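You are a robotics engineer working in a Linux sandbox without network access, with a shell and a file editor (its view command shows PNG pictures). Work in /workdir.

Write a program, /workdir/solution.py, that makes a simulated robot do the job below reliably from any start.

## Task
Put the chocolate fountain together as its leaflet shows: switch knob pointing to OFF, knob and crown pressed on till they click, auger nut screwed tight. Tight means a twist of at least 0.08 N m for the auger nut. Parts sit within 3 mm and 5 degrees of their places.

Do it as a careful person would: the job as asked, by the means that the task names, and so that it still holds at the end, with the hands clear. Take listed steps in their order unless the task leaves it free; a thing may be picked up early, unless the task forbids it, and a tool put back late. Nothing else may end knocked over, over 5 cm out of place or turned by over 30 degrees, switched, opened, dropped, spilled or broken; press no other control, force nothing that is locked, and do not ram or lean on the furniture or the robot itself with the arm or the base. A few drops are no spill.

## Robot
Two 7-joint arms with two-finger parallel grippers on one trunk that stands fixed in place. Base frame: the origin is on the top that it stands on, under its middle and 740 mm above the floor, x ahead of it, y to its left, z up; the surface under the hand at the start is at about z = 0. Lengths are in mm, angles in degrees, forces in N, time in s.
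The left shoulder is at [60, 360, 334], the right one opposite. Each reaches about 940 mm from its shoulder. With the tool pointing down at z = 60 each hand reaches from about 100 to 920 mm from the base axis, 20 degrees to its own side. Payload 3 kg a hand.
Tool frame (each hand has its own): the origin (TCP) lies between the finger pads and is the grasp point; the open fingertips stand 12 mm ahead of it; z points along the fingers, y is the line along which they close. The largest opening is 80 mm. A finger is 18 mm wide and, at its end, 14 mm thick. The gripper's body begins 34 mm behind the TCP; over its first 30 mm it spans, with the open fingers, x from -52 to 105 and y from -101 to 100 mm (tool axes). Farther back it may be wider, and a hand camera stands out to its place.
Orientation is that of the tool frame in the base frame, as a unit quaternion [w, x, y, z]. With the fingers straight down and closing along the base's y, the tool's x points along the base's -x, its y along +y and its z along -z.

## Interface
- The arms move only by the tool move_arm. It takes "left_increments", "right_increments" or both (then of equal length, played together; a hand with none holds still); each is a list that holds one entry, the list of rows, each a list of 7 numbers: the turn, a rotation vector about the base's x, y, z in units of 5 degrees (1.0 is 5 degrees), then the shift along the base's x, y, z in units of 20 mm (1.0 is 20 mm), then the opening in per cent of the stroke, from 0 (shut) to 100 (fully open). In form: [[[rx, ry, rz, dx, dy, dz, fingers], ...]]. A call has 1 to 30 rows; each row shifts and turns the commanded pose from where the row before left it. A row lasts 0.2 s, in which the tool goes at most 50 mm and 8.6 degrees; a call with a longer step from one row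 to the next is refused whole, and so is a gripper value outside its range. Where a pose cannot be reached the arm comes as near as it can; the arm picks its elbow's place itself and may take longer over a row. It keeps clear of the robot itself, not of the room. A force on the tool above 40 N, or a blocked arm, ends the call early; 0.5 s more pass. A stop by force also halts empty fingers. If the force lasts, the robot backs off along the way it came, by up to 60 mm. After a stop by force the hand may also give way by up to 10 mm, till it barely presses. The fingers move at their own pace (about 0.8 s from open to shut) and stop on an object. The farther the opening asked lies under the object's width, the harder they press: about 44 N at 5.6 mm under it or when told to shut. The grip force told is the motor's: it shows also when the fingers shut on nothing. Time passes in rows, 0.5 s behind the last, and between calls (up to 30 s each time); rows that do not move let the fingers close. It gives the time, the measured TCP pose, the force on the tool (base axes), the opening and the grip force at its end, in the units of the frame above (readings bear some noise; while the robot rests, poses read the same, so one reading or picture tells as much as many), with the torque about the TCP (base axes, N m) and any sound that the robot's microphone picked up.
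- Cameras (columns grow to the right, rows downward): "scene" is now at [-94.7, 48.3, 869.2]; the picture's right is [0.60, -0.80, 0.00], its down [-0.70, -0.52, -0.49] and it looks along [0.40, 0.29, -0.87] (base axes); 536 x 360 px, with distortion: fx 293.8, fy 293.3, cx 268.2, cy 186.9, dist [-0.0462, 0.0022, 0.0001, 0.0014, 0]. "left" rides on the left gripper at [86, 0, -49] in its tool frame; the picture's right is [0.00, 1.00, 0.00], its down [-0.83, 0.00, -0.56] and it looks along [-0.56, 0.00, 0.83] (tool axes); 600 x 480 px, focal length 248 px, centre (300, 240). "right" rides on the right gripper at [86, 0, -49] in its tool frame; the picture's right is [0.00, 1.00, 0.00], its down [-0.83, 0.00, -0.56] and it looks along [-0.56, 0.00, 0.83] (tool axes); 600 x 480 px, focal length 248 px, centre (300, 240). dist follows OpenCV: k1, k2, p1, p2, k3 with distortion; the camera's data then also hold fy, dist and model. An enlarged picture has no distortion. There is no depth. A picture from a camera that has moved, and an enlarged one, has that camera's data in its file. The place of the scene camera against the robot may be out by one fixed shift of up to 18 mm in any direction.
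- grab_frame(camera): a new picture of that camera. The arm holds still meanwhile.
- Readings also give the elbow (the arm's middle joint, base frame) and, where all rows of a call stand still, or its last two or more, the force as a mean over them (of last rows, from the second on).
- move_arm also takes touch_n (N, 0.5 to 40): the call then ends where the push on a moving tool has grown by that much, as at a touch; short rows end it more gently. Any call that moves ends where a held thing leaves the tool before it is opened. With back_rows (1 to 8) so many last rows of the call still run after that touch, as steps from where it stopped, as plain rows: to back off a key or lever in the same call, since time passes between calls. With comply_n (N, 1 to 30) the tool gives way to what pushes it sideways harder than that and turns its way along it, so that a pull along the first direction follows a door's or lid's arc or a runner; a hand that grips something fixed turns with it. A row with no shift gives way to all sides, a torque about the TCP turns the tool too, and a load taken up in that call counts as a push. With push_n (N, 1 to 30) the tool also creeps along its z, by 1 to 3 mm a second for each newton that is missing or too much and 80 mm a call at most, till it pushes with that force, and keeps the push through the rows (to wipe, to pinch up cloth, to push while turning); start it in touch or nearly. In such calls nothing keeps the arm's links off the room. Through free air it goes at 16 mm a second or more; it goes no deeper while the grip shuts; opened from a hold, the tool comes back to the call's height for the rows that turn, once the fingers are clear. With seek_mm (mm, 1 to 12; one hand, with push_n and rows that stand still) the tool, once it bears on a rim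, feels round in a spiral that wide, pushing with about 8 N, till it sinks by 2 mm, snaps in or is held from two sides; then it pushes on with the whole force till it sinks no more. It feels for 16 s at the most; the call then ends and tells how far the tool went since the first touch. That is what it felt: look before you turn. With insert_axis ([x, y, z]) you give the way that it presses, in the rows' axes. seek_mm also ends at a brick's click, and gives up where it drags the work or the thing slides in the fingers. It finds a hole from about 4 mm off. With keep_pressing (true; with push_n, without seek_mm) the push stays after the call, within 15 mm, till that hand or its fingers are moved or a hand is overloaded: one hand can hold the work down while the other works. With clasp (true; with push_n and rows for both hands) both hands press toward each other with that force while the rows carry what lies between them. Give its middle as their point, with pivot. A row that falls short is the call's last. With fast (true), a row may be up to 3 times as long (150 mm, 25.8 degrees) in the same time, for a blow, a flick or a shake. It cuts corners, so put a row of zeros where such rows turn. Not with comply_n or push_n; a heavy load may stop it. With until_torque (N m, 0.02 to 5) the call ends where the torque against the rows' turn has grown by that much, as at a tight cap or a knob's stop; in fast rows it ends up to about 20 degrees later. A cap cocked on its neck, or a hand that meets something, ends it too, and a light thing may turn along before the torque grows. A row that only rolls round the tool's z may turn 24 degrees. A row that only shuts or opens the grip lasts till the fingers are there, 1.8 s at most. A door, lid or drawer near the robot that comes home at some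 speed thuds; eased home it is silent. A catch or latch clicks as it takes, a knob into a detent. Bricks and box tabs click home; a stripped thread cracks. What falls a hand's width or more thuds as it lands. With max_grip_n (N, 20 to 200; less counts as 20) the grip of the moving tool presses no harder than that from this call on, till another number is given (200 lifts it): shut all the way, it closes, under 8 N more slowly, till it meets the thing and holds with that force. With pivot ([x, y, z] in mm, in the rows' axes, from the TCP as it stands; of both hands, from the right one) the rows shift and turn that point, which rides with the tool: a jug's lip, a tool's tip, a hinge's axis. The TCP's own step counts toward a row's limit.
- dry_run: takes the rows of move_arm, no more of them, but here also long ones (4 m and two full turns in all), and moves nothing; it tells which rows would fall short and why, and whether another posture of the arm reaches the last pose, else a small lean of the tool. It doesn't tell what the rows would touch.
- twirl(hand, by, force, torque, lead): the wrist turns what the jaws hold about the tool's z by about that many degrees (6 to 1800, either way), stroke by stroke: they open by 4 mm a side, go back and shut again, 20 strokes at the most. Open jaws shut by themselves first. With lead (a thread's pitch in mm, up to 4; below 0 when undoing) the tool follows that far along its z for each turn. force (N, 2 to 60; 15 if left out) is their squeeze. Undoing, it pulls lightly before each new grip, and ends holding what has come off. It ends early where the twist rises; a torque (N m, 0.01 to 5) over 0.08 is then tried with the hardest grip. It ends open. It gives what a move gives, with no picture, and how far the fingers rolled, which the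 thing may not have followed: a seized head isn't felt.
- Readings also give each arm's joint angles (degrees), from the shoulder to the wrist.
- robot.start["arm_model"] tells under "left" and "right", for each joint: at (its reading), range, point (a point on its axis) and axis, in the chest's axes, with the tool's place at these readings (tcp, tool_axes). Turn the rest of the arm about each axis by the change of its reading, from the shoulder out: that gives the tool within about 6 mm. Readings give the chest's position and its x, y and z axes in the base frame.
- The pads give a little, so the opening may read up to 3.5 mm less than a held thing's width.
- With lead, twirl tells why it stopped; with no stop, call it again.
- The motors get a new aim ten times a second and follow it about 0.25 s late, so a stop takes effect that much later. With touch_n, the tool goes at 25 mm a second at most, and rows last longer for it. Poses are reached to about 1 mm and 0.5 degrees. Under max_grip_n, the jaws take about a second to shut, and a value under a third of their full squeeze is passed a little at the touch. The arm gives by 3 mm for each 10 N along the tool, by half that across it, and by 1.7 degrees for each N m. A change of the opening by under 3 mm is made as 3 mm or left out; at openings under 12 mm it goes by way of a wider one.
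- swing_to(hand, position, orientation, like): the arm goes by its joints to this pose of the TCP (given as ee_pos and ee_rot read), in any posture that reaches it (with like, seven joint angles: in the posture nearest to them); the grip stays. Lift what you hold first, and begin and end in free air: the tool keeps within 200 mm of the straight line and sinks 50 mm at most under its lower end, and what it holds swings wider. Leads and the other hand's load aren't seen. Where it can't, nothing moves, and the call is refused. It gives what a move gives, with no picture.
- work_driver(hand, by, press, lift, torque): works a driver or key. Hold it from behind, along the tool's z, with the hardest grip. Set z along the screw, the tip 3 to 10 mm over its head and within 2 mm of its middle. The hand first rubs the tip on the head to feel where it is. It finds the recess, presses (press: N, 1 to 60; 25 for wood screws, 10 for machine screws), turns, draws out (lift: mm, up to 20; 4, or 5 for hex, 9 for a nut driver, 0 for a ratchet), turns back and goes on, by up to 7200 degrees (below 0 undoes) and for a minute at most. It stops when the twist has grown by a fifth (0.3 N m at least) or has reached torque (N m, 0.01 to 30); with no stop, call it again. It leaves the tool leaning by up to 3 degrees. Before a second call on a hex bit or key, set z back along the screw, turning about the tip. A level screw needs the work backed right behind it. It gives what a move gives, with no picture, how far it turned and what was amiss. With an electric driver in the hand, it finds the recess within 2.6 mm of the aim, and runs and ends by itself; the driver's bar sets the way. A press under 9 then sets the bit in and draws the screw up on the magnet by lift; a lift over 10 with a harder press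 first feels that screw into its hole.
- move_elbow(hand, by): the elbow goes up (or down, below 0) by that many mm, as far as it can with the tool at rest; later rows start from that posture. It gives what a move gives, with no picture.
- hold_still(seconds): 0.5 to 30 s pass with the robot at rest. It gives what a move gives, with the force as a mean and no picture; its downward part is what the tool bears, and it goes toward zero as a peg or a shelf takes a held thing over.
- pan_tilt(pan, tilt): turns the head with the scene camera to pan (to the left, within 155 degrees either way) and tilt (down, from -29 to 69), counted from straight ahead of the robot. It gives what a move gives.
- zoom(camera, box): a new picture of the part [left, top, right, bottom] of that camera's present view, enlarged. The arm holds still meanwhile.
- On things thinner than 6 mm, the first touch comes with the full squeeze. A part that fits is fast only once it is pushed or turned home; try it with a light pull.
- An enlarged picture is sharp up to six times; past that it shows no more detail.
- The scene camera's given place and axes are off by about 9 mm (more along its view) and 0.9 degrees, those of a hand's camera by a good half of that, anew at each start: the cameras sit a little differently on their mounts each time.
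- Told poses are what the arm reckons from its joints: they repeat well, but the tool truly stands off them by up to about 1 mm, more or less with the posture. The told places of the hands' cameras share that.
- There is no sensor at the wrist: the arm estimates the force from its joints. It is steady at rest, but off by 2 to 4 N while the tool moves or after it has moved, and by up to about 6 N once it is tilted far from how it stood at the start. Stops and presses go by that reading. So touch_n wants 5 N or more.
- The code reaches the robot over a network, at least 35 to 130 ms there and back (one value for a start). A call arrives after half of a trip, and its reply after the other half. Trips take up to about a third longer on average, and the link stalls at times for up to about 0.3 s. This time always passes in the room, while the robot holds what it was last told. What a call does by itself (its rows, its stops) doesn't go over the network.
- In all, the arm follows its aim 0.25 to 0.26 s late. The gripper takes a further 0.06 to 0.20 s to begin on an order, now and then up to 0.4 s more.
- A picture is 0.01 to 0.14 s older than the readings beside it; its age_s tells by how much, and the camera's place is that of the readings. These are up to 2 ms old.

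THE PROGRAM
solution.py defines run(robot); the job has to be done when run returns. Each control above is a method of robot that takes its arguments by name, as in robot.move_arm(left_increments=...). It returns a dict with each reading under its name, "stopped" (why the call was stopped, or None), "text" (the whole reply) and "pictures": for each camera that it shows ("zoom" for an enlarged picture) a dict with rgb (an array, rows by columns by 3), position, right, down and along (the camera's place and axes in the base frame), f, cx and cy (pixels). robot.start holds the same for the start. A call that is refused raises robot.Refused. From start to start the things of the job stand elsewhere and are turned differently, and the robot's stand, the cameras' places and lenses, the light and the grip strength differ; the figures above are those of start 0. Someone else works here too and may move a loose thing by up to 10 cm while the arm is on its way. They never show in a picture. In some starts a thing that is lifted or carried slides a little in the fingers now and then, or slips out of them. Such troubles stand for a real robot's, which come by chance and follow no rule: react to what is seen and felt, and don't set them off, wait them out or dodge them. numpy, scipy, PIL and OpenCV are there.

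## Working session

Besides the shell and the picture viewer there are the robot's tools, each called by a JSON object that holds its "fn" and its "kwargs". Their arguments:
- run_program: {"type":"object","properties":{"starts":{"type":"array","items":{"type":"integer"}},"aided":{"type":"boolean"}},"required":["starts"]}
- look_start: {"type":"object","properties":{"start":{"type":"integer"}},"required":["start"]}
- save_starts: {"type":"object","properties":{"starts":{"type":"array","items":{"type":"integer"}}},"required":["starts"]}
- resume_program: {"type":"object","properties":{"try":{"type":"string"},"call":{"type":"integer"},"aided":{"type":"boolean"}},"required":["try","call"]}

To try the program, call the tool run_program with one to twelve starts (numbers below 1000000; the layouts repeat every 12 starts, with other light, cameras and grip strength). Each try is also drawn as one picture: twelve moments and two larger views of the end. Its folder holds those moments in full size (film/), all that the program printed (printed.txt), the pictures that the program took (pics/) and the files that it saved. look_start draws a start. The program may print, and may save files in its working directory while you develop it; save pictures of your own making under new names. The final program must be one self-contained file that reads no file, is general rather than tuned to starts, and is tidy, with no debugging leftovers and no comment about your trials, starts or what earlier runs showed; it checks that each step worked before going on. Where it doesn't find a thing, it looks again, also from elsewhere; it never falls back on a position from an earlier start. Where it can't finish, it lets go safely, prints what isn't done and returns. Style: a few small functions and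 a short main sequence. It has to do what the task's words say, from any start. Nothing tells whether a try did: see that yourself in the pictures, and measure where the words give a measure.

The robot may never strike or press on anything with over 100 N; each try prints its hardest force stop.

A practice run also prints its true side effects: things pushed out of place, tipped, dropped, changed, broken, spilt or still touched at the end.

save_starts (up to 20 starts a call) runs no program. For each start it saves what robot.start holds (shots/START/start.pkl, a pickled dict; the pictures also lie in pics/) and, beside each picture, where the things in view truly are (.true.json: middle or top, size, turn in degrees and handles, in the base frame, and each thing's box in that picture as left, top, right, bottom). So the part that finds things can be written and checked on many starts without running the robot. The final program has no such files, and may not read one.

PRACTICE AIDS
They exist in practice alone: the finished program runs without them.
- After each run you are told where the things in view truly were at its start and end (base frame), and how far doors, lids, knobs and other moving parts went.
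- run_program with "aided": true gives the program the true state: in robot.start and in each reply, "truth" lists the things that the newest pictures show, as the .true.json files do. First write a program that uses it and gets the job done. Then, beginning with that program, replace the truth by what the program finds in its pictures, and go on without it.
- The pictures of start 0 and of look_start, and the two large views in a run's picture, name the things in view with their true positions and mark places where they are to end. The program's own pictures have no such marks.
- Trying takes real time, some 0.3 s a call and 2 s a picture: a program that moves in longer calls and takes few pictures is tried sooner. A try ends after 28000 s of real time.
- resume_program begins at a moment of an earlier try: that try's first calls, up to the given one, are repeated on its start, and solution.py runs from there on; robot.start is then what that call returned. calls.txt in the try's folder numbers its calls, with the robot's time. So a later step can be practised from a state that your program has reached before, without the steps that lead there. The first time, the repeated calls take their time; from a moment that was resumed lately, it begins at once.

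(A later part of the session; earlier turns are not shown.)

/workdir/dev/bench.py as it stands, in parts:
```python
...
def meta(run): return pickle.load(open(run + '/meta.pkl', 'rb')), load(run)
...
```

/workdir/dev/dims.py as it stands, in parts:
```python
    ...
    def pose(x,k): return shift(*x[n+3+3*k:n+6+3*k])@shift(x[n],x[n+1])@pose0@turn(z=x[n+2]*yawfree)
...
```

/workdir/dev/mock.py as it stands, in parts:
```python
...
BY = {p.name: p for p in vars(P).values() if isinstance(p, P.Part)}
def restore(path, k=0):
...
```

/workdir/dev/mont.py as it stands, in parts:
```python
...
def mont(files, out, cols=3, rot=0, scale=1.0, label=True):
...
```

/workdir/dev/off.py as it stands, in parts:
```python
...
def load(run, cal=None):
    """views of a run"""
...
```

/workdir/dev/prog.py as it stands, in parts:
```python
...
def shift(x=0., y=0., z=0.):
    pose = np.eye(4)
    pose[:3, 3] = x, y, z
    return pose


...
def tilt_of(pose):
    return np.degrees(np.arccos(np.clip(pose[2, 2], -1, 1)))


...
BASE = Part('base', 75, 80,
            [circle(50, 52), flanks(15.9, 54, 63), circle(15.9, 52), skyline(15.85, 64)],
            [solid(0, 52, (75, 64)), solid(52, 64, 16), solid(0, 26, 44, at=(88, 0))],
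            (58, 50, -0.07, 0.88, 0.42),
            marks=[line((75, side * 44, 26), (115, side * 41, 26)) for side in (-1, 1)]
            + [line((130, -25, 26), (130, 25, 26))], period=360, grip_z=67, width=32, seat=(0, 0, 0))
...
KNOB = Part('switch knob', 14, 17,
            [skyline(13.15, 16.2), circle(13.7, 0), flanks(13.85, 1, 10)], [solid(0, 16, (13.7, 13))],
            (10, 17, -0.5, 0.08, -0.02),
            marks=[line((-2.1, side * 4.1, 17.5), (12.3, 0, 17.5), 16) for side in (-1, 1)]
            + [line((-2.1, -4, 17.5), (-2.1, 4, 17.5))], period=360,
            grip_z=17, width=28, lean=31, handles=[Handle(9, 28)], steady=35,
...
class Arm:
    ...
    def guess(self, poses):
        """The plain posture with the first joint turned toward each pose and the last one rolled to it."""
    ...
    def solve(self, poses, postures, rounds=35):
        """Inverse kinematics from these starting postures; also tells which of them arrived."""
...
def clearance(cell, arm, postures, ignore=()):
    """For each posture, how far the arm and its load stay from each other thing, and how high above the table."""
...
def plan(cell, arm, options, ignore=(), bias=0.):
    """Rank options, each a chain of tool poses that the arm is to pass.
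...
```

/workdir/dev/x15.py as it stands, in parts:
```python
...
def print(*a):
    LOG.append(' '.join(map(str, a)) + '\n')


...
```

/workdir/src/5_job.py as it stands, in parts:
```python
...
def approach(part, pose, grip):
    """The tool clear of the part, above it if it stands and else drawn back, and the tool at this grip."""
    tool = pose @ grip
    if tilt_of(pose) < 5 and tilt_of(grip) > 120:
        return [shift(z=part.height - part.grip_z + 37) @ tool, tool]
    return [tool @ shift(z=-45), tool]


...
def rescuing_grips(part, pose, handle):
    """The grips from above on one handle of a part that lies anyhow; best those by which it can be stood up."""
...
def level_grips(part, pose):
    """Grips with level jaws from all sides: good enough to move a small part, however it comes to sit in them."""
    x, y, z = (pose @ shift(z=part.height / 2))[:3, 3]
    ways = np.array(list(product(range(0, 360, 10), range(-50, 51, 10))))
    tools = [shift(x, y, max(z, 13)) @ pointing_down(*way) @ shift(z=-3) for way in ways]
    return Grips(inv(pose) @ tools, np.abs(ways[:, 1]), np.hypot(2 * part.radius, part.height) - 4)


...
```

{"fn": "run_program", "kwargs": {"starts": [153,161,163,166,167,168], "aided": true}}

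```text
start 153: the program ran to its end; ended at 343 s after 194 calls; force stops 0; side effects: none; picture: runs/065_start153/film.png
truly, at the start (base frame, mm): fountain base middle [351.0, 480.0, 40.0], turned -91.0 degrees; steel basin middle [385.0, 692.0, 22.0], turned -68.0 degrees; auger middle [215.0, 649.0, 79.0], turned -76.0 degrees; large tier middle [400.0, 313.0, 13.0], turned -94.0 degrees; medium tier middle [232.0, 315.0, 13.0], turned -77.0 degrees; small tier middle [310.0, 195.0, 12.0], turned -90.0 degrees; switch knob middle [215.0, 218.0, 9.0], turned -48.0 degrees; crown middle [439.0, 192.0, 9.0], turned -95.0 degrees; pump leaflet middle [589.0, 140.0, 133.0], turned -90.0 degrees; thumb nut middle [309.0, -76.0, 123.0], turned -90.0 degrees; thumb nut middle [265.0, 1.0, 123.0], turned -90.0 degrees; clamp ring middle [265.0, -39.0, 116.0], turned -90.0 degrees; prize wheel leaflet middle [675.0, -186.0, 133.0], turned 0.0 degrees; pump housing middle [265.0, -67.0, 97.0], turned -90.0 degrees; fountain leaflet middle [589.0, 570.0, 133.0], turned -90.0 degrees; thumb nut middle [221.0, -76.0, 123.0], turned -90.0 degrees
truly, at the end (base frame, mm): fountain base middle [351.0, 480.0, 40.0], turned -91.0 degrees; steel basin middle [385.0, 692.0, 22.0], turned -68.0 degrees; auger middle [215.0, 649.0, 79.0], turned -76.0 degrees; tower middle [201.0, 794.0, 65.0], turned -52.0 degrees; large tier middle [400.0, 313.0, 13.0], turned -94.0 degrees; medium tier middle [232.0, 315.0, 13.0], turned -77.0 degrees; small tier middle [310.0, 195.0, 12.0], turned -90.0 degrees; switch knob middle [231.0, 449.0, 9.0], turned 1.0 degrees; crown middle [439.0, 192.0, 9.0], turned -95.0 degrees; auger nut middle [154.0, 492.0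, 12.0], turned -67.0 degrees; thumb nut middle [309.0, -76.0, 123.0], turned -90.0 degrees; drying stand middle [215.0, 649.0, 12.0], turned -96.0 degrees; thumb nut middle [221.0, -76.0, 123.0], turned -90.0 degrees; clamp ring middle [265.0, -39.0, 116.0], turned -90.0 degrees; pump housing middle [265.0, -67.0, 97.0], turned -90.0 degrees; lock cap middle [265.0, -50.0, 94.0], turned -90.0 degrees
Trouble: the switch knob slipped out of the fingers.
Trouble: the switch knob slipped out of the fingers.
Trouble: the hand cannot get a good grip on the switch knob.
Trouble: the hand cannot get a good grip on the switch knob.
Trouble: the hand cannot get a good grip on the switch knob.
Trouble: the hand cannot get a good grip on the switch knob.
Not done: switch knob, basin, auger, tower, large tier, medium tier, small tier, crown, auger nut
t 343.4 calls 194

start 161: the program ran to its end; ended at 1066 s after 600 calls; force stops 0; side effects: none; picture: runs/065_start161/film.png
truly, at the start (base frame, mm): fountain base middle [355.0, 470.0, 40.0], turned -87.0 degrees; steel basin middle [385.0, 690.0, 22.0], turned -65.0 degrees; auger middle [192.0, 628.0, 79.0], turned -78.0 degrees; tower middle [314.0, 837.0, 65.0], turned -58.0 degrees; large tier middle [400.0, 310.0, 13.0], turned -90.0 degrees; medium tier middle [258.0, 304.0, 13.0], turned -85.0 degrees; small tier middle [310.0, 195.0, 12.0], turned -90.0 degrees; switch knob middle [133.0, 256.0, 9.0], turned -13.0 degrees; crown middle [391.0, 209.0, 9.0], turned -82.0 degrees; auger nut middle [190.0, 501.0, 12.0], turned -107.0 degrees; pump leaflet middle [589.0, 140.0, 133.0], turned -90.0 degrees; thumb nut middle [309.0, -76.0, 123.0], turned -90.0 degrees; thumb nut middle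 [265.0, 1.0, 123.0], turned -90.0 degrees; clamp ring middle [265.0, -39.0, 116.0], turned -90.0 degrees; drying stand middle [192.0, 628.0, 12.0], turned -98.0 degrees; pump housing middle [265.0, -67.0, 97.0], turned -90.0 degrees
truly, at the end (base frame, mm): fountain base middle [355.0, 470.0, 40.0], turned -87.0 degrees; steel basin middle [382.0, 471.0, 74.0], turned -87.0 degrees; auger middle [382.0, 471.0, 133.0], turned -87.0 degrees; tower middle [390.0, 471.0, 120.0], turned -87.0 degrees; large tier middle [382.0, 470.0, 108.0], turned -78.0 degrees; medium tier middle [382.0, 470.0, 135.0], turned -79.0 degrees; small tier middle [498.0, 463.0, 39.0], turned -87.0 degrees; switch knob middle [280.0, 466.0, 35.0], turned -87.0 degrees; crown middle [391.0, 209.0, 9.0], turned -82.0 degrees; auger nut middle [190.0, 501.0, 12.0], turned -107.0 degrees; thumb nut middle [309.0, -76.0, 123.0], turned -90.0 degrees; thumb nut middle [221.0, -76.0, 123.0], turned -90.0 degrees; drying stand middle [192.0, 628.0, 12.0], turned -98.0 degrees; clamp ring middle [265.0, -39.0, 116.0], turned -90.0 degrees; pump housing middle [265.0, -67.0, 97.0], turned -90.0 degrees; coin trap middle [265.0, -50.0, 86.0], turned -90.0 degrees
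Trouble: the basin slipped out of the fingers.
Trouble: the auger slipped out of the fingers.
Trouble: the auger slipped out of the fingers.
Trouble: the small tier slipped out of the fingers.
Trouble: the hand cannot get a good grip on the small tier.
Trouble: the hand cannot get a good grip on the small tier.
Trouble: the hand cannot get a good grip on the small tier.
Trouble: the hand cannot get a good grip on the small tier.
Trouble: the hand cannot get a good grip on the small tier.
Not done: small tier, crown, auger nut
t 1065.6 calls 600

start 163: the program ran to its end; ended at 779 s after 426 calls; force stops 0; side effects: none; picture: runs/065_start163/film.png
truly, at the start (base frame, mm): fountain base middle [338.0, 490.0, 40.0], turned -90.0 degrees; steel basin middle [385.0, 690.0, 22.0], turned -65.0 degrees; auger middle [220.0, 659.0, 79.0], turned -71.0 degrees; tower middle [116.0, 635.0, 65.0], turned -36.0 degrees; large tier middle [386.0, 336.0, 13.0], turned -92.0 degrees; medium tier middle [195.0, 337.0, 13.0], turned -87.0 degrees; small tier middle [301.0, 213.0, 12.0], turned -96.0 degrees; switch knob middle [135.0, 210.0, 9.0], turned -33.0 degrees; crown middle [418.0, 232.0, 9.0], turned -108.0 degrees; auger nut middle [198.0, 523.0, 12.0], turned -85.0 degrees; pump leaflet middle [589.0, 140.0, 133.0], turned -90.0 degrees; thumb nut middle [309.0, -76.0, 123.0], turned -90.0 degrees; prize wheel leaflet middle [675.0, -187.0, 133.0], turned 0.0 degrees; thumb nut middle [265.0, 1.0, 123.0], turned -90.0 degrees; drying stand middle [220.0, 659.0, 12.0], turned -91.0 degrees; clamp ring middle [265.0, -39.0, 116.0], turned -90.0 degrees
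truly, at the end (base frame, mm): fountain base middle [338.0, 490.0, 40.0], turned -90.0 degrees; steel basin middle [365.0, 490.0, 74.0], turned 151.0 degrees; auger middle [331.0, 500.0, 85.0], turned 104.0 degrees; tower middle [116.0, 635.0, 65.0], turned -36.0 degrees; large tier middle [386.0, 336.0, 13.0], turned -92.0 degrees; medium tier middle [195.0, 337.0, 13.0], turned -87.0 degrees; small tier middle [301.0, 213.0, 12.0], turned -96.0 degrees; switch knob middle [263.0, 490.0, 35.0], turned -90.0 degrees; crown middle [418.0, 232.0, 9.0], turned -108.0 degrees; auger nut middle [198.0, 523.0, 12.0], turned -85.0 degrees; thumb nut middle [309.0, -76.0, 123.0], turned -90.0 degrees; drying stand middle [220.0, 659.0, 12.0], turned -91.0 degrees; thumb nut middle [221.0, -76.0, 123.0], turned -90.0 degrees; clamp ring middle [265.0, -39.0, 116.0], turned -90.0 degrees; pump housing middle [265.0, -67.0, 97.0], turned -90.0 degrees; lock cap middle [265.0, -50.0, 94.0], turned -90.0 degrees
knob slipped out of the fingers.
Trouble: the switch knob slipped out of the fingers.
Trouble: the basin is not where it was expected.
Trouble: the basin slipped out of the fingers.
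Trouble: the auger slipped out of the fingers.
Trouble: the hand cannot get a good grip on the auger.
Trouble: the hand cannot get a good grip on the auger.
Trouble: the hand cannot get a good grip on the auger.
Trouble: the hand cannot get a good grip on the auger.
Trouble: the hand cannot get a good grip on the auger.
Not done: auger, tower, large tier, medium tier, small tier, crown, auger nut
t 778.9 calls 426

start 166: the program ran to its end; ended at 1553 s after 788 calls; force stops 0; side effects: none; picture: runs/065_start166/film.png
truly, at the start (base frame, mm): fountain base middle [355.0, 476.0, 40.0], turned -85.0 degrees; steel basin middle [381.0, 703.0, 22.0], turned -72.0 degrees; auger middle [146.0, 596.0, 79.0], turned -46.0 degrees; tower middle [234.0, 812.0, 65.0], turned -17.0 degrees; large tier middle [400.0, 310.0, 13.0], turned -90.0 degrees; medium tier middle [234.0, 307.0, 13.0], turned -102.0 degrees; small tier middle [310.0, 195.0, 12.0], turned -90.0 degrees; switch knob middle [163.0, 190.0, 9.0], turned -35.0 degrees; crown middle [440.0, 188.0, 9.0], turned -73.0 degrees; auger nut middle [221.0, 619.0, 12.0], turned -89.0 degrees; pump leaflet middle [589.0, 140.0, 133.0], turned -90.0 degrees; thumb nut middle [309.0, -76.0, 123.0], turned -90.0 degrees; thumb nut middle [265.0, 1.0, 123.0], turned -90.0 degrees; drying stand middle [146.0, 596.0, 12.0], turned -66.0 degrees; clamp ring middle [265.0, -39.0, 116.0], turned -90.0 degrees; pump housing middle [265.0, -67.0, 97.0], turned -90.0 degrees
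truly, at the end (base frame, mm): fountain base middle [355.0, 477.0, 40.0], turned -85.0 degrees; steel basin middle [382.0, 479.0, 74.0], turned -83.0 degrees; auger middle [382.0, 479.0, 133.0], turned -176.0 degrees; tower middle [377.0, 486.0, 120.0], turned 37.0 degrees; large tier middle [382.0, 480.0, 108.0], turned -140.0 degrees; medium tier middle [383.0, 479.0, 135.0], turned -81.0 degrees; small tier middle [383.0, 479.0, 159.0], turned -53.0 degrees; switch knob middle [281.0, 470.0, 35.0], turned -85.0 degrees; crown middle [382.0, 479.0, 185.0], turned 52.0 degrees; auger nut middle [382.0, 479.0, 203.0], turned 127.0 degrees; thumb nut middle [309.0, -76.0, 123.0], turned -90.0 degrees; thumb nut middle [221.0, -76.0, 123.0], turned -90.0 degrees; clamp ring middle [265.0, -39.0, 116.0], turned -90.0 degrees; pump housing middle [265.0, -67.0, 97.0], turned -90.0 degrees; drying stand middle [146.0, 596.0, 12.0], turned -66.0 degrees; lock cap middle [265.0, -50.0, 94.0], turned -90.0 degrees
Trouble: the basin slipped out of the fingers.
Trouble: the auger slipped out of the fingers.
Trouble: the large tier slipped out of the fingers.
Trouble: the medium tier is not where it was expected.
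Trouble: the medium tier slipped out of the fingers.
Trouble: the crown slipped out of the fingers.
Trouble: the auger nut slipped out of the fingers.
Trouble: the fingers did not get hold of the auger nut.
Trouble: the fingers did not get hold of the auger nut.
Trouble: the fingers did not get hold of the auger nut.
Trouble: the fingers did not get hold of the auger nut.
t 1553.1 calls 788

start 167: the program ran to its end; ended at 1160 s after 635 calls; force stops 0; side effects: none; picture: runs/065_start167/film.png
truly, at the start (base frame, mm): fountain base middle [355.0, 481.0, 40.0], turned -89.0 degrees; steel basin middle [385.0, 690.0, 22.0], turned -65.0 degrees; tower middle [221.0, 766.0, 65.0], turned -42.0 degrees; large tier middle [389.0, 316.0, 13.0], turned -85.0 degrees; medium tier middle [221.0, 333.0, 13.0], turned -98.0 degrees; small tier middle [310.0, 195.0, 12.0], turned -90.0 degrees; switch knob middle [231.0, 196.0, 9.0], turned 4.0 degrees; crown middle [403.0, 138.0, 9.0], turned -91.0 degrees; pump leaflet middle [589.0, 140.0, 133.0], turned -90.0 degrees; thumb nut middle [309.0, -76.0, 123.0], turned -90.0 degrees; thumb nut middle [265.0, 1.0, 123.0], turned -90.0 degrees; clamp ring middle [265.0, -39.0, 116.0], turned -90.0 degrees; fountain leaflet middle [589.0, 570.0, 133.0], turned -90.0 degrees; pump housing middle [265.0, -67.0, 97.0], turned -90.0 degrees; thumb nut middle [221.0, -76.0, 123.0], turned -90.0 degrees; prize wheel leaflet middle [675.0, -186.0, 133.0], turned 0.0 degrees
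truly, at the end (base frame, mm): fountain base middle [355.0, 481.0, 40.0], turned -89.0 degrees; steel basin middle [383.0, 482.0, 74.0], turned -88.0 degrees; auger middle [383.0, 482.0, 133.0], turned -88.0 degrees; tower middle [391.0, 482.0, 120.0], turned -88.0 degrees; large tier middle [383.0, 482.0, 108.0], turned -86.0 degrees; medium tier middle [383.0, 482.0, 135.0], turned -63.0 degrees; small tier middle [383.0, 481.0, 159.0], turned -29.0 degrees; switch knob middle [281.0, 479.0, 35.0], turned -89.0 degrees; crown middle [-19.0, 467.0, 20.0], turned -58.0 degrees; auger nut middle [174.0, 524.0, 12.0], turned -102.0 degrees; thumb nut middle [309.0, -76.0, 123.0], turned -90.0 degrees; thumb nut middle [221.0, -76.0, 123.0], turned -90.0 degrees; clamp ring middle [265.0, -39.0, 116.0], turned -90.0 degrees; drying stand middle [147.0, 621.0, 12.0], turned -62.0 degrees; pump housing middle [265.0, -67.0, 97.0], turned -90.0 degrees; coin trap middle [265.0, -50.0, 86.0], turned -90.0 degrees
Trouble: the basin slipped out of the fingers.
Trouble: the large tier slipped out of the fingers.
Trouble: the crown is not where it was expected.
Trouble: the fingers did not get hold of the crown.
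Trouble: the fingers did not get hold of the crown.
Trouble: the crown slipped out of the fingers.
Trouble: the crown is not to be seen.
Trouble: the crown is not to be seen.
Not done: crown, auger nut
t 1160.0 calls 635

start 168: the program ran to its end; ended at 1038 s after 508 calls; force stops 7, the hardest at 42 N; side effects: pump leaflet was pushed out of place; picture: runs/065_start168/film.png
truly, at the start (base frame, mm): fountain base middle [335.0, 466.0, 40.0], turned -92.0 degrees; steel basin middle [385.0, 690.0, 22.0], turned -65.0 degrees; auger middle [199.0, 650.0, 79.0], turned -86.0 degrees; tower middle [236.0, 808.0, 65.0], turned -31.0 degrees; large tier middle [400.0, 310.0, 13.0], turned -90.0 degrees; medium tier middle [217.0, 311.0, 13.0], turned -100.0 degrees; small tier middle [310.0, 195.0, 12.0], turned -90.0 degrees; switch knob middle [110.0, 253.0, 9.0], turned -20.0 degrees; crown middle [402.0, 175.0, 9.0], turned -70.0 degrees; auger nut middle [176.0, 554.0, 12.0], turned -99.0 degrees; pump leaflet middle [589.0, 140.0, 133.0], turned -90.0 degrees; thumb nut middle [309.0, -76.0, 123.0], turned -90.0 degrees; prize wheel leaflet middle [675.0, -187.0, 133.0], turned 0.0 degrees; thumb nut middle [265.0, 1.0, 123.0], turned -90.0 degrees; clamp ring middle [265.0, -39.0, 116.0], turned -90.0 degrees; drying stand middle [199.0, 650.0, 12.0], turned -106.0 degrees
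truly, at the end (base frame, mm): fountain base middle [332.0, 463.0, 40.0], turned -92.0 degrees; steel basin middle [360.0, 462.0, 74.0], turned 163.0 degrees; auger middle [359.0, 462.0, 133.0], turned -2.0 degrees; tower middle [368.0, 464.0, 120.0], turned -77.0 degrees; large tier middle [563.0, 244.0, 13.0], turned 44.0 degrees; medium tier middle [217.0, 311.0, 13.0], turned -100.0 degrees; small tier middle [272.0, 158.0, 12.0], turned -84.0 degrees; switch knob middle [257.0, 465.0, 35.0], turned -92.0 degrees; auger nut middle [176.0, 554.0, 12.0], turned -99.0 degrees; thumb nut middle [309.0, -76.0, 123.0], turned -90.0 degrees; drying stand middle [199.0, 649.0, 12.0], turned -106.0 degrees; thumb nut middle [221.0, -76.0, 123.0], turned -90.0 degrees; clamp ring middle [265.0, -39.0, 116.0], turned -90.0 degrees; pump housing middle [265.0, -67.0, 97.0], turned -90.0 degrees; lock cap middle [265.0, -50.0, 94.0], turned -90.0 degrees; coin trap middle [265.0, -50.0, 86.0], turned -90.0 degrees
Trouble: the basin slipped out of the fingers.
Trouble: the auger slipped out of the fingers.
Trouble: the tower slipped out of the fingers.
Trouble: the left arm was stopped on its way.
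Trouble: the left arm was stopped on its way.
Trouble: the large tier slipped out of the fingers.
Trouble: the left arm was stopped on its way.
Trouble: the left arm was stopped on its way.
Trouble: the left arm was stopped on its way.
Trouble: the left arm was stopped on its way.
Trouble: the left arm was stopped on its way.
Not done: large tier, medium tier, small tier, crown, auger nut
t 1038.0 calls 508
```

```bash
cd /workdir; python3 dev/rec.py 065 | cut -c1-700
```

```text
== 065_start153
T:switch knob SLIP. TRUE switch 98,782,9 tilt 0 awu(98,781,8 t1 0.95) 
DROP switch knob @298,474,75 TRUE switch 231,449,9 tilt 180 awu(230,448,8 t179 0.90) T:hand cannot get a good grip on the switch knob. awu(230,448,8 t179 0.87) T:hand cannot get a good grip on the switch knob. awu(230,448,8 t179 0.89) T:hand cannot get a good grip on the switch knob. awu(230,448,8 t180 0.89) T:hand cannot get a good grip on the switch knob.
== 065_start161
DROP basin @382,471,118 TRUE basin 391,482,84 tilt 15 -.48 awu(391,482,84 t15 0.87) TRUE basin 382,471,74 tilt 0 OK
DROP auger @382,472,93 TRUE auger 406,650,12 tilt 90 -.24 awu(405,650,12 t90 0.79) TRUE auger 267,705,12 tilt 90 awu(266,705,12 t90 0.81) T:auger SLIP. TRUE auger 274,701,12 tilt 90 -.28 awu(274,701,12 t90 0.83) TRUE auger 382,471,133 tilt 0 OK
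DROP small tier @382,469,213 TRUE small 498,463,39 tilt 60 awu(497,463,39 t60 0.87) T:hand cannot get a good grip on the small tier. awu(497,463,39 t60 0.87) T:hand cannot get a good grip on the small tier. awu(497,462,39 t60 0.87) T:hand cannot get a good grip on the small tier. awu(497,462,39 t60 0.87) T:hand cannot get a good grip on the small tier. awu(497,462,39 t59 0.89) T:hand cannot get a good grip on the small tier.
== 065_start163
T:switch knob SLIP. TRUE switch 121,758,9 tilt 0 awu(123,758,8 t1 0.93) 
DROP switch knob @264,489,50 TRUE switch 263,490,36 tilt 0 awu(264,489,35 t1 0.97) OK
 T:basin LOST. TRUE basin 303,723,22 tilt 0 awu(304,722,21 t0 0.90) 
DROP basin @365,489,117 TRUE basin 390,595,44 tilt 33 awu(391,594,44 t33 0.80) TRUE basin 365,490,74 tilt 0 OK
DROP auger @389,495,118 TRUE auger 331,500,85 tilt 71 -.33 -.48 awu(331,500,85 t71 0.80) T:hand cannot get a good grip on the auger. awu(331,499,85 t71 0.77) T:hand cannot get a good grip on the auger. awu(331,500,85 t71 0.77) T:hand cannot get a good grip on the auger. awu(331,500,85 t71 0.75) T:hand cannot get a good grip on the auger. awu(331,500,85 t71 0.75) T:hand cannot get a good grip on the auger.
== 065_start166
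DROP basin @383,478,93 TRUE basin 383,479,74 tilt 0 -.34 awu(492,528,69 t110 0.63) awu(382,478,74 t0 0.95) OK
DROP auger @401,491,118 TRUE auger 367,662,12 tilt 90 -.26 awu(366,662,12 t90 0.81) TRUE auger 82,843,12 tilt 90 awu(82,842,12 t90 0.78) TRUE auger 383,479,133 tilt 0 OK
DROP large tier @382,479,213 TRUE large 385,480,169 tilt 44 awu(385,478,169 t45 0.89) TRUE large 382,479,108 tilt 0 OK
 T:medium tier LOST. TRUE medium 203,350,13 tilt 0 awu(202,348,13 t0 0.95) 
DROP medium tier @382,479,213 TRUE medium 383,479,135 tilt 0 awu(383,478,135 t0 0.90) OK
DROP crown @413,490,238 TRUE crown 413,423,112 tilt 80 awu(413,422,112 t80 0.94) TRUE crown 383,480,185 tilt 0 OK
DROP auger nut @383,479,213 TRUE auger 452,465,101 tilt 122 awu(451,464,102 t122 0.86) T:fingers did not get hold of the auger nut. awu(452,464,101 t122 0.84) T:fingers did not get hold of the auger nut. awu(452,464,101 t122 0.84) T:fingers did not get hold of the auger nut. awu(452,464,101 t122 0.84) T:fingers did not get hold of the auger nut. awu(451,463,101 t122 0.84) TRUE auger 382,479,203 tilt 0 OK
== 065_start167
DROP basin @381,481,118 TRUE basin 332,480,81 tilt 25 awu(234,355,66 t138 0.53) awu(332,480,81 t25 0.90) TRUE basin 383,482,74 tilt 0 OK
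DROP large tier @382,481,213 TRUE large 383,482,108 tilt 0 awu(383,481,109 t1 0.83) OK
 T:crown LOST. TRUE crown 334,73,9 tilt 0 -.13 awu(333,72,8 t1 0.96) T:fingers did not get hold of the crown. awu(333,72,8 t0 0.96) T:fingers did not get hold of the crown. awu(333,72,8 t1 0.94) 
DROP crown @413,490,238 TRUE crown -19,467,20 tilt 85 -.48 -.49 -.24 -0.37 -.48 T:crown is not to be seen. -.45 -.49 -.25 awu(299,86,31 t108 0.56) -.29 T:crown is not to be seen.
== 065_start168
DROP basin @363,465,118 TRUE basin 355,479,84 tilt 16 -.29 awu(356,479,85 t16 0.90) TRUE basin 362,465,74 tilt 0 OK
DROP auger @387,466,118 TRUE auger 423,509,101 tilt 60 -.30 -.31 TRUE auger 428,496,100 tilt 65 -.20 TRUE auger 407,509,95 tilt 66 awu(408,509,95 t66 0.80) TRUE auger 362,465,133 tilt 0 OK
DROP tower @363,466,213 TRUE tower 438,486,117 tilt 66 -.32 40N! TRUE tower 411,485,108 tilt 72 T:left arm was stopped on its way. -.34 -.40 40N! T:left arm was stopped on its way. -.42 -.36 -.23 awu(409,491,110 t70 0.81) TRUE tower 368,464,120 tilt 0 OK
DROP large tier @428,476,238 TRUE large 484,468,32 tilt 138 awu(485,468,32 t138 0.86) 40N! TRUE large 563,244,13 tilt 180 T:left arm was stopped on its way. 40N! T:left arm was stopped on its way. 40N! T:left arm was stopped on its way. 40N! T:left arm was stopped on its way. 40N! T:left arm was stopped on its way.
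```

View /workdir/runs/065_start168/film.png

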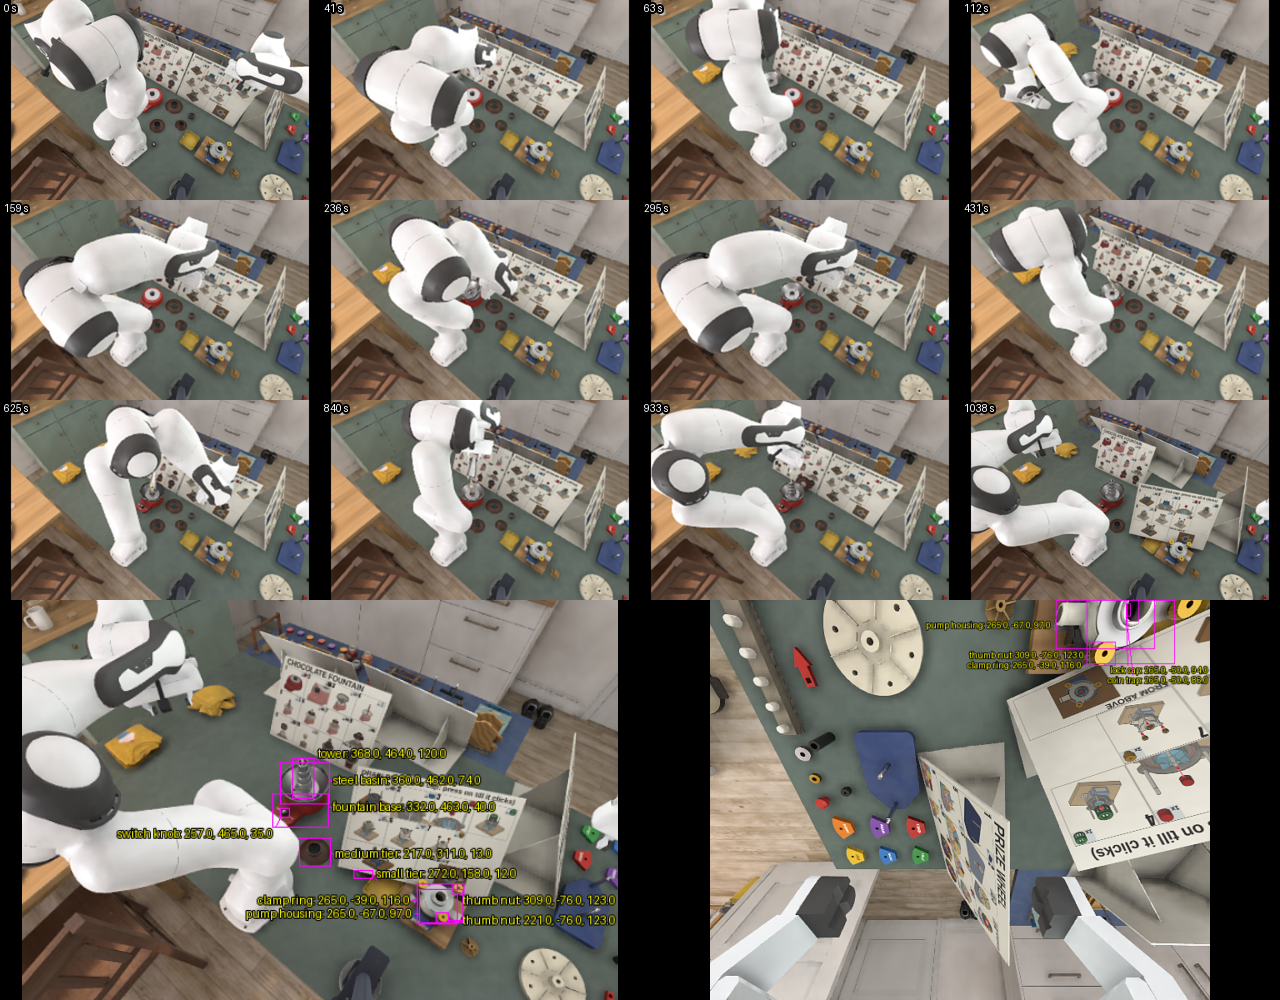

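```bash
cd /workdir && f() { grep -v "^TRUE\|survey:" runs/$1/log.txt | awk -v a="$2" '$0 ~ a {on=1} on' | head -$3 | sed 's/ plan-q.*//; s/move_arm stopped=stopped//; s/(the readings are from after the stop)//; s/the force on the tool passed its limit//' | cut -c1-190; echo; }; f 065_start166 "INJECTED drop of auger nut" 9; f 065_start167 "crown is not where" 10;  f 065_start168 "INJECTED drop of tower" 10; f 065_start168 "INJECTED drop of large" 14
```

```text
INJECTED drop of auger nut at over row 2/4: part near [383. 479. 213.] heard thud
Trouble: the auger nut slipped out of the fingers.
[620] t=1104.4 any_way_up auger nut from [452. 470. 100.] middle [451.33 463.91 101.66] axis [-0.83  0.16 -0.54] tilt 122 share 0.86 (8s)
[624] t=1117.9 reach [476. 494. 142.] lean 46 q [-56.  22.  28. 124.  19.  74. 102.]
[626] t=1121.0  in row 8 (left hand): TOUCH z=[467.0, 473.7, 122.0] F=[-1.3, -2.7, 1.9] gap=28.1 {}
Trouble: the fingers did not get hold of the auger nut.
[648] t=1152.8 any_way_up auger nut from [451.33 463.91 101.66] middle [451.78 464.19 100.94] axis [-0.83  0.16 -0.54] tilt 122 share 0.84 (10s)
[652] t=1169.3 reach [476. 494. 141.] lean 46 q [-72.  27.  44. 125.  11.  72. 108.]
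[654] t=1171.8  in row 6 (left hand): TOUCH z=[471.1, 481.3, 129.0] F=[0.3, -3.1, 0.6] gap=28.1 {}

Trouble: the crown is not where it was expected.
[407] t=632.3 any_way_up crown from [402.67 139.16   9.  ] middle [374.15 118.7   20.36] axis [-0.29 -0.51  0.81] tilt 36 share 0.13 (12s)
[415] t=662.0 any_way_up crown from [333.1   73.51   9.  ] middle [332.68  72.2    8.16] axis [-0.    0.01  1.  ] tilt 1 share 0.96 (17s)
[419] t=684.8 reach [335.  74.  57.] lean 48 q [ 12.  21.  19. 144.  61.  47.  23.]
[420] t=684.8 fit#148 crown at [332.52  72.25   0.62] yaw -60.6 tilt 0.0 moved [-0.17  0.12  1.46] [0. 0. 0.] share 0.95 (0.1s)
[422] t=687.7  in row 6 (left hand): TOUCH z=[334.8, 74.6, 35.2] F=[1.0, 0.0, 1.2] gap=53.1 {}
Trouble: the fingers did not get hold of the crown.
[444] t=718.7 any_way_up crown from [332.52  72.25   8.16] middle [332.87  72.15   8.26] axis [-0.01  0.    1.  ] tilt 0 share 0.96 (8s)
[448] t=732.8 reach [334.  73.  57.] lean 41 q [  7.  20.  27. 147.  57.  39.  29.]
[449] t=732.8 fit#153 crown at [332.93  71.96   0.55] yaw 119.8 tilt 0.0 moved [-0.01 -0.16  1.29] [0. 0. 0.] share 0.95 (0.0s)

INJECTED drop of tower at over row 2/6: part near [363. 466. 213.] heard None
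Trouble: the tower slipped out of the fingers.
[306] t=551.8 any_way_up tower from [460. 114.  65.] middle [488.62  98.63  79.75] axis [ 0.2  -0.51 -0.84] tilt 147 share 0.32 (16s)
[311] t=576.2  in row 18 (left hand):  at 41 N  z=[452.0, 501.3, 141.6] F=[0.7, 2.2, 4.7] gap=80.1 {}
Trouble: the left arm was stopped on its way.
[330] t=604.9 any_way_up tower from [460. 114.  65.] middle [519.96 113.59  73.8 ] axis [ 0.13 -0.99  0.01] tilt 89 share 0.34 (20s)
[338] t=644.1 any_way_up tower from [220.  50.  65.] middle [256.55  21.95  79.86] axis [ 0.49 -0.01  0.87] tilt 29 share 0.40 (18s)
[340] t=667.2  in row 28 (left hand):  at 40 N  z=[433.8, 500.9, 138.2] F=[-1.6, -0.1, 2.3] gap=80.1 {}
Trouble: the left arm was stopped on its way.
[360] t=701.9 any_way_up tower from [220.  50.  65.] middle [256.99   6.35  75.73] axis [0.54 0.02 0.84] tilt 33 share 0.42 (18s)

INJECTED drop of large tier at carry row 11/14: part near [428. 476. 238.] heard None
Trouble: the large tier slipped out of the fingers.
[461] t=952.6 any_way_up large tier from [488. 474.  44.] middle [485.02 467.88  31.66] axis [ 0.66  0.04 -0.75] tilt 138 share 0.86 (15s)
[466] t=976.6 reach [497. 482.  95.] lean 25 q [ 60.  31. -63. 149.   9.  15. -31.]
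[471] t=984.3 fit#150 large tier at [555.21 465.11 162.05] yaw 122.9 tilt 127.3 moved [ 5.   -2.87 -2.88] [ -3.14 -11.64   2.47] share 0.34 (0.1s)
[471] t=984.3 fit#151 large tier at [556.35 467.03 157.62] yaw 114.7 tilt 127.5 moved [ 6.14 -0.95 -7.32] [ -0.95 -11.36  -5.18] share 0.33 (0.1s)
[474] t=993.0  in row 19 (left hand): the held thing left the tool z=[372.0, 190.9, 281.1] F=[0.1, 5.5, 2.1] gap=0.0 {'heard': 'thud, thud'}
[477] t=995.7  in row 3 (left hand):  at 42 N  z=[370.9, 215.9, 257.0] F=[0.0, 10.7, 6.0] gap=80.1 {}
Trouble: the left arm was stopped on its way.
[482] t=999.6  in row 3 (left hand):  at 40 N  z=[361.4, 231.2, 253.2] F=[-0.6, 4.6, 3.6] gap=80.1 {}
Trouble: the left arm was stopped on its way.
[487] t=1003.8  in row 4 (left hand):  at 40 N  z=[346.3, 250.1, 237.5] F=[0.2, 3.8, 4.8] gap=80.1 {}
Trouble: the left arm was stopped on its way.
[492] t=1007.9  in row 3 (left hand):  at 40 N  z=[336.5, 258.5, 242.8] F=[1.8, 4.7, 4.6] gap=80.1 {}
```

```bash
cd /workdir && sed -n '461,478p' runs/065_start168/calls.txt | tr '\n' ';'; ls runs/065_start168/pics | wc -l; python3 - <<'E'
import pickle,glob
m=pickle.load(open('/workdir/runs/065_start168/meta.pkl','rb'))['meta']
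fs=[f for f in sorted(glob.glob('/workdir/runs/065_start168/pics/*.png')) if '/000_' not in f]
print(len(m),len(fs))
for e,f in zip(m,fs):
    if 455<=e['n']<=480 or 300<=e['n']<=312: print(e['n'],f.split('/')[-1],e['side'])
E
cat dev/mont.py | head -20
```

```text
461 952.6 s zoom;462 967.7 s move_arm;463 968.9 s move_arm;464 969.9 s move_arm;465 970.5 s dry_run;466 976.6 s move_arm;467 977.4 s move_arm;468 980.0 s move_arm;469 981.1 s move_arm;470 984.3 s move_arm;471 984.3 s zoom;472 984.8 s grab_frame;473 988.2 s dry_run;474 993.0 s move_arm;475 994.5 s move_arm;476 994.7 s dry_run;477 995.7 s move_arm;478 996.5 s move_arm;224
109 109
302 343_zoom.png left
306 348_zoom.png left
309 351_zoom.png left
457 508_zoom.png left
461 512_zoom.png left
471 523_zoom.png left
472 524_left.png left
import sys
from PIL import Image, ImageDraw
def mont(files, out, cols=3, rot=0, scale=1.0, label=True):
    ims=[Image.open(f).convert('RGB') for f in files]
    w=int(max(i.width for i in ims)*scale); h=int(max(i.height for i in ims)*scale)
    rows=(len(ims)+cols-1)//cols
    W=Image.new('RGB',(w*cols,h*rows))
    for k,(f,i) in enumerate(zip(files,ims)):
        if rot: i=i.rotate(rot)
        if scale!=1: i=i.resize((int(i.width*scale),int(i.height*scale)),Image.LANCZOS)
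        if label: ImageDraw.Draw(i).text((3,3),'/'.join(f.split('/')[-3:]).replace('/pics','')[:40],fill=(255,255,0))
        W.paste(i,(w*(k%cols),h*(k//cols)))
    W.save(out)
if __name__=='__main__':
    out,cols,rot,scale=sys.argv[1],int(sys.argv[2]),int(sys.argv[3]),float(sys.argv[4])
    mont(sys.argv[5:],out,cols,rot,scale)
```

```bash
cd /workdir && P=runs/065_start168/pics; python3 - <<'E'
import pickle,glob,sys
sys.path.insert(0,'dev')
from mont import mont
def pic(run,n):
    m=pickle.load(open(f'/workdir/runs/{run}/meta.pkl','rb'))['meta']
    fs=[f for f in sorted(glob.glob(f'/workdir/runs/{run}/pics/*.png')) if '/000_' not in f]
    return [f for e,f in zip(m,fs) if e['n']==n][0]
mont([pic('065_start168',457),pic('065_start168',461),pic('065_start168',472),pic('065_start167',415),pic('065_start167',420),pic('065_start166',620)],'v/m1.png',3,180,0.7)
E
```

```text
(no output)
```

View /workdir/v/m1.png

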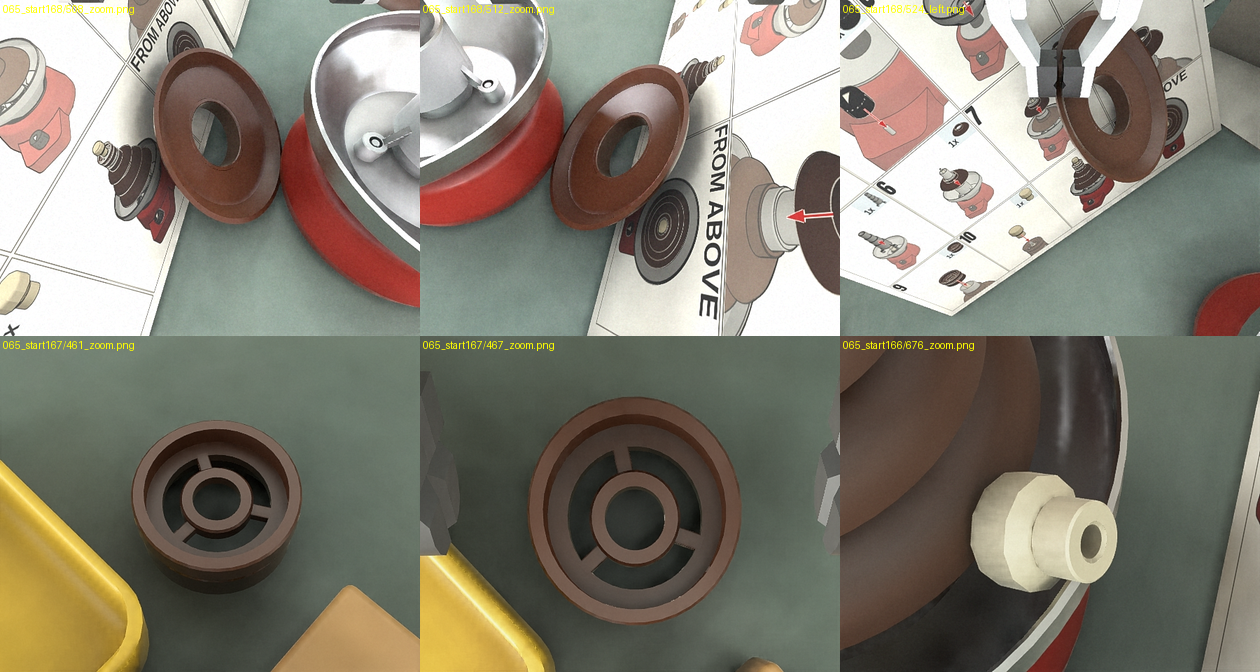

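```bash
cd /workdir/dev && export OMP_NUM_THREADS=1 OPENBLAS_NUM_THREADS=1; cat > t61.py <<'E'
from t31 import *
NAMES=['leaf','neigh','table','trunk']+[f'ped{i}' for i in range(6)]
def case(run,ck):
    r,c=restore(f'/workdir/runs/{run}/ck_{ck}.pkl',0); r.verbose=False; r.state['stopped']=None
    s=[s for s in pickle.load(open(f'/workdir/runs/{run}/meta.pkl','rb'))['searches'] if s['kind']=='close'][-1]
    part=BY[s['part']]; c.where={BY[k]:v for k,v in s['scene'].items()}; c.where[part]=s['out']; c.left.part=None
    return r,c,part
CASES=[('065_start153','switch_knob_held'),('065_start163','auger_held'),('065_start161','small_tier_held')]
if __name__=='__main__':
  for run,ck in CASES:
    r,c,part=case(run,ck); pose=c.where[part]; print(run,part.name,pose[:3,3],pose[:3,2], c.where[BASE][:3,3])
    names=NAMES+[p.name for p in c.where if p is not part]+['own','other']
    for arm in c.left,c.right:
      for g in [rescuing_grips(part,pose,h) for h in part.handles]+[level_grips(part,pose)]*(part is KNOB):
        arm.opening=g.width+12
        if not len(g.holds): print('   no holds'); continue
        tools=pose@g.holds
        q,ok0=arm.solve(tools,arm.guess(tools),25); ok=ok0&(np.abs(q[:,[2,4]])<[30,70]).all(1)
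        gaps=clearance(c,arm,q,[part])[0]; m=np.where(ok0,gaps.min(1),-99); b=np.argsort(-m)[:1]
        print('  ',arm.side,'w',round(g.width),'holds',len(tools),'ik',ok0.sum(),ok.sum(),'clear',(m>2).sum(),(ok&(m>2)).sum(),'appr',len(plan(c,arm,[approach(part,pose,h) for h in g.holds],[part])),end=' ')
        for i in b: print('lean',round(180-tilt_of(tools[i])),'dir',np.degrees(np.arctan2(*-tools[i][1::-1,2])).round(),q[i].round(), sorted(zip(gaps[i].round().tolist(),names))[:2])
E
python3 t61.py
```

```text
065_start153 switch knob [230.  448.5  16.4] [ 0. -0. -1.] [378.9 479.1   0. ]
   left w 28 holds 380 ik 258 104 clear 9 0 appr 0 lean 8 dir -145.0 [ -63.   17.   20.  166. -154.   10.  -32.] [(14.0, 'base'), (23.0, 'ped0')]
   left w 29 holds 396 ik 253 86 clear 16 0 appr 0 lean 10 dir -150.0 [ -70.   17.   27.  167. -158.   13.  -37.] [(17.0, 'base'), (22.0, 'ped0')]
   right w 28 holds 380 ik 105 77 clear 0 0 appr 0 lean 22 dir -51.0 [ 72.  76.   7.  48.  16.  45. -66.] [(-10.0, 'base'), (-2.0, 'ped0')]
   right w 29 holds 396 ik 114 101 clear 0 0 appr 0 lean 20 dir -50.0 [ 73.  77.   5.  44.  15.  49. 115.] [(-10.0, 'base'), (-2.0, 'ped0')]
065_start163 auger [387.3 529.   63.5] [-0.8 -0.4  0.3] [365.6 489.2   0. ]
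   left w 10 holds 287 ik 146 79 clear 0 0 appr 0 lean 56 dir 28.0 [-27.  16.  -0. 143.   0.  78.   0.] [(-3.0, 'basin'), (12.0, 'drive')]
   left w 24 holds 218 ik 188 114 clear 0 0 appr 0 lean 26 dir 28.0 [-27.   6.  -0. 153.   0.  47.   0.] [(-0.0, 'basin'), (2.0, 'drive')]
   left w 19 holds 155 ik 155 114 clear 0 0 appr 0 lean 72 dir 54.0 [-33.  41.  -4. 112.  17.  98. -30.] [(-9.0, 'base'), (-9.0, 'basin')]
   right w 10 holds 287 ik 124 75 clear 0 0 appr 0 lean 30 dir -127.0 [ 79.  68.  -6.  54. -13.  31.  70.] [(-7.0, 'basin'), (3.0, 'other')]
   right w 24 holds 218 ik 14 8 clear 0 0 appr 0 lean 52 dir -106.0 [  70.   85.    5.   37.   -2.    6. -107.] [(-17.0, 'basin'), (-5.0, 'base')]
   right w 19 holds 155 ik 0 0 clear 0 0 appr 0 lean 71 dir 28.0 [ 56.  89.  17.  15.  14. 123.  43.] [(45.0, 'small tier'), (53.0, 'large tier')]
065_start161 small tier [507.5 462.2  32.4] [-0.9  0.   0.5] [382.  471.6   0. ]
   left w 40 holds 298 ik 189 73 clear 0 0 appr 0 lean 23 dir -1.0 [-13.  25.   1. 131.  -7.  48.  -7.] [(-15.0, 'leaf'), (-12.0, 'medium tier')]
   left w 24 holds 90 ik 21 0 clear 0 0 appr 0 lean 72 dir 170.0 [-15.  30.  -7. 154. 149.  77. -31.] [(-40.0, 'auger'), (-40.0, 'base')]
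   left w 4 holds 222 ik 220 206 clear 0 0 appr 0 lean 36 dir 9.0 [ -16.   35.    0.  114.   -4.   67. -141.] [(-82.0, 'leaf'), (16.0, 'table')]
   right w 40 holds 298 ik 0 0 clear 0 0 appr 0 lean 31 dir -1.0 [54. 87. 12. 15.  8. 92. 58.] [(-72.0, 'other'), (4.0, 'basin')]
   right w 24 holds 90 ik 0 0 clear 0 0 appr 0 lean 52 dir 179.0 [ 75.  93. -30.  20. -16.  58.  89.] [(-50.0, 'other'), (-29.0, 'auger')]
   right w 4 holds 222 ik 0 0 clear 0 0 appr 0 lean 36 dir 9.0 [  54.   88.   12.   15.    8.   98. -173.] [(-69.0, 'other'), (18.0, 'leaf')]
```

```bash
cd /workdir/dev && export OMP_NUM_THREADS=1 OPENBLAS_NUM_THREADS=1; cat > t62.py <<'E'
# pool of real fallen poses
from t31 import *
pool=[]
for f in sorted(glob.glob('/workdir/runs/0[4-6]*/meta.pkl')):
    try: m=pickle.load(open(f,'rb'))
    except Exception: continue
    last={}
    for s in m.get('searches',[]) if isinstance(m,dict) else []:
        if s['kind']=='close' and s.get('share',0)>0.72 and 'base' in s['scene']:
            mid=(s['out']@shift(z=BY[s['part']].height/2))[:3,3]
            if s['part'] in last and norm(last[s['part']]-mid)<15: continue
            last[s['part']]=mid
            pool.append((f.split('/')[-2],s['part'],s['out'],s['scene'],norm(mid[:2]-s['scene']['base'][:2,3]),mid))
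pickle.dump(pool,open('pool.pkl','wb'))
print(len(pool), sum(p[4]<175 for p in pool))
from collections import Counter
print(Counter((p[1],'axis' if p[4]<15 else 'in' if p[5][2]>60 else 'beside') for p in pool if p[4]<175))
E
python3 t62.py; cat t31.py | head -40
```

```text
383 115
Counter({('large tier', 'beside'): 18, ('basin', 'beside'): 15, ('medium tier', 'beside'): 14, ('tower', 'beside'): 10, ('small tier', 'beside'): 8, ('auger', 'in'): 7, ('crown', 'beside'): 6, ('switch knob', 'beside'): 5, ('auger', 'beside'): 5, ('tower', 'in'): 4, ('basin', 'axis'): 4, ('large tier', 'in'): 3, ('basin', 'in'): 3, ('large tier', 'axis'): 3, ('auger nut', 'in'): 2, ('auger nut', 'beside'): 2, ('small tier', 'in'): 1, ('auger', 'axis'): 1, ('auger nut', 'axis'): 1, ('small tier', 'axis'): 1, ('medium tier', 'axis'): 1, ('crown', 'in'): 1})
# planner-only recovery scenarios: python3 t31.py SEED0 N [part-substring] [class]
from mock import *
from prog import *
import prog, os
LOG = []
prog.examine = lambda *a, **k: None
prog.check_hold = lambda *a: None
def fingers(s, o, **k):
    s.gap = s.opening - 13 if o == 0 else o; s.opening = o
Arm.fingers = fingers
_reach, _route = prog.reach, prog.route
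def route(cell, arm, goal):
    way = _route(cell, arm, goal)
    if way is None: LOG.append('noroute')
    elif not arm.can_move(*arm.links(way)[0]): LOG.append('short')
    return way
def reach(cell, arm, options, *a, **k):
    i = _reach(cell, arm, options, *a, **k); LOG.append(f'{arm.side[0] * (arm.side == "right")}{180 - tilt_of(arm.pose):.0f}'); return i
prog.reach, prog.route = reach, route
LYING = {TOWER: 98, AUGER: 90, NUT: 97, KNOB: 90, CROWN: 90}
def settle(part, pose):
    t = tilt_of(pose)
    if t < 80 and t <= part.steady + 1: return upright(pose, 0)
    return pose
def find(cell, arm, part):
    LOG.append(f'[down t{tilt_of(cell.where[part]):.0f}]'); cell.where[part] = settle(part, cell.where[part]); arm.opening = 80; _reach(cell, arm, [[LOOKOUTS[2]]])
prog.find = find
_grasp = prog.grasp
def grasp(cell, arm, part, grips, lift=None):
    _grasp(cell, arm, part, grips, lift); LOG.append(f'(w{grips.width:.0f} rel{tilt_of(turn(x=180) @ arm.held):.0f})')
prog.grasp = grasp
def cloud(part, pose):
    return apply(pose, np.array([(x + dx, y + dy, z) for x, y, low, high, *radii in part.solids for z, radius in zip((low, high), radii) for dx, dy in zip(*polar(radius, np.arange(0, 360, 20)))]))
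def scenario(seed, only='', cls=None):
    rng = np.random.default_rng(seed)
    parts = [p for p in STEPS if only in p.name]; part = parts[rng.integers(len(parts))]
    k = 104 + rng.integers(12)
    r, c = restore(f'/workdir/runs/051_start{k}/ck_{part.name.replace(" ", "_")}_held.pkl', k % 12); r.verbose = False; r.state['stopped'] = None; arm = c.left
    a, b = arm.pose[:2, 3].copy(), c.where[BASE][:2, 3]; arm.part = None; arm.opening = 80
    kinds = ['up'] + ['lying'] * 2 * (part in (TOWER, AUGER, NUT)) + ['lying'] * (part in (KNOB, CROWN)) + ['over'] * (part not in (TOWER, AUGER, BASIN))
```

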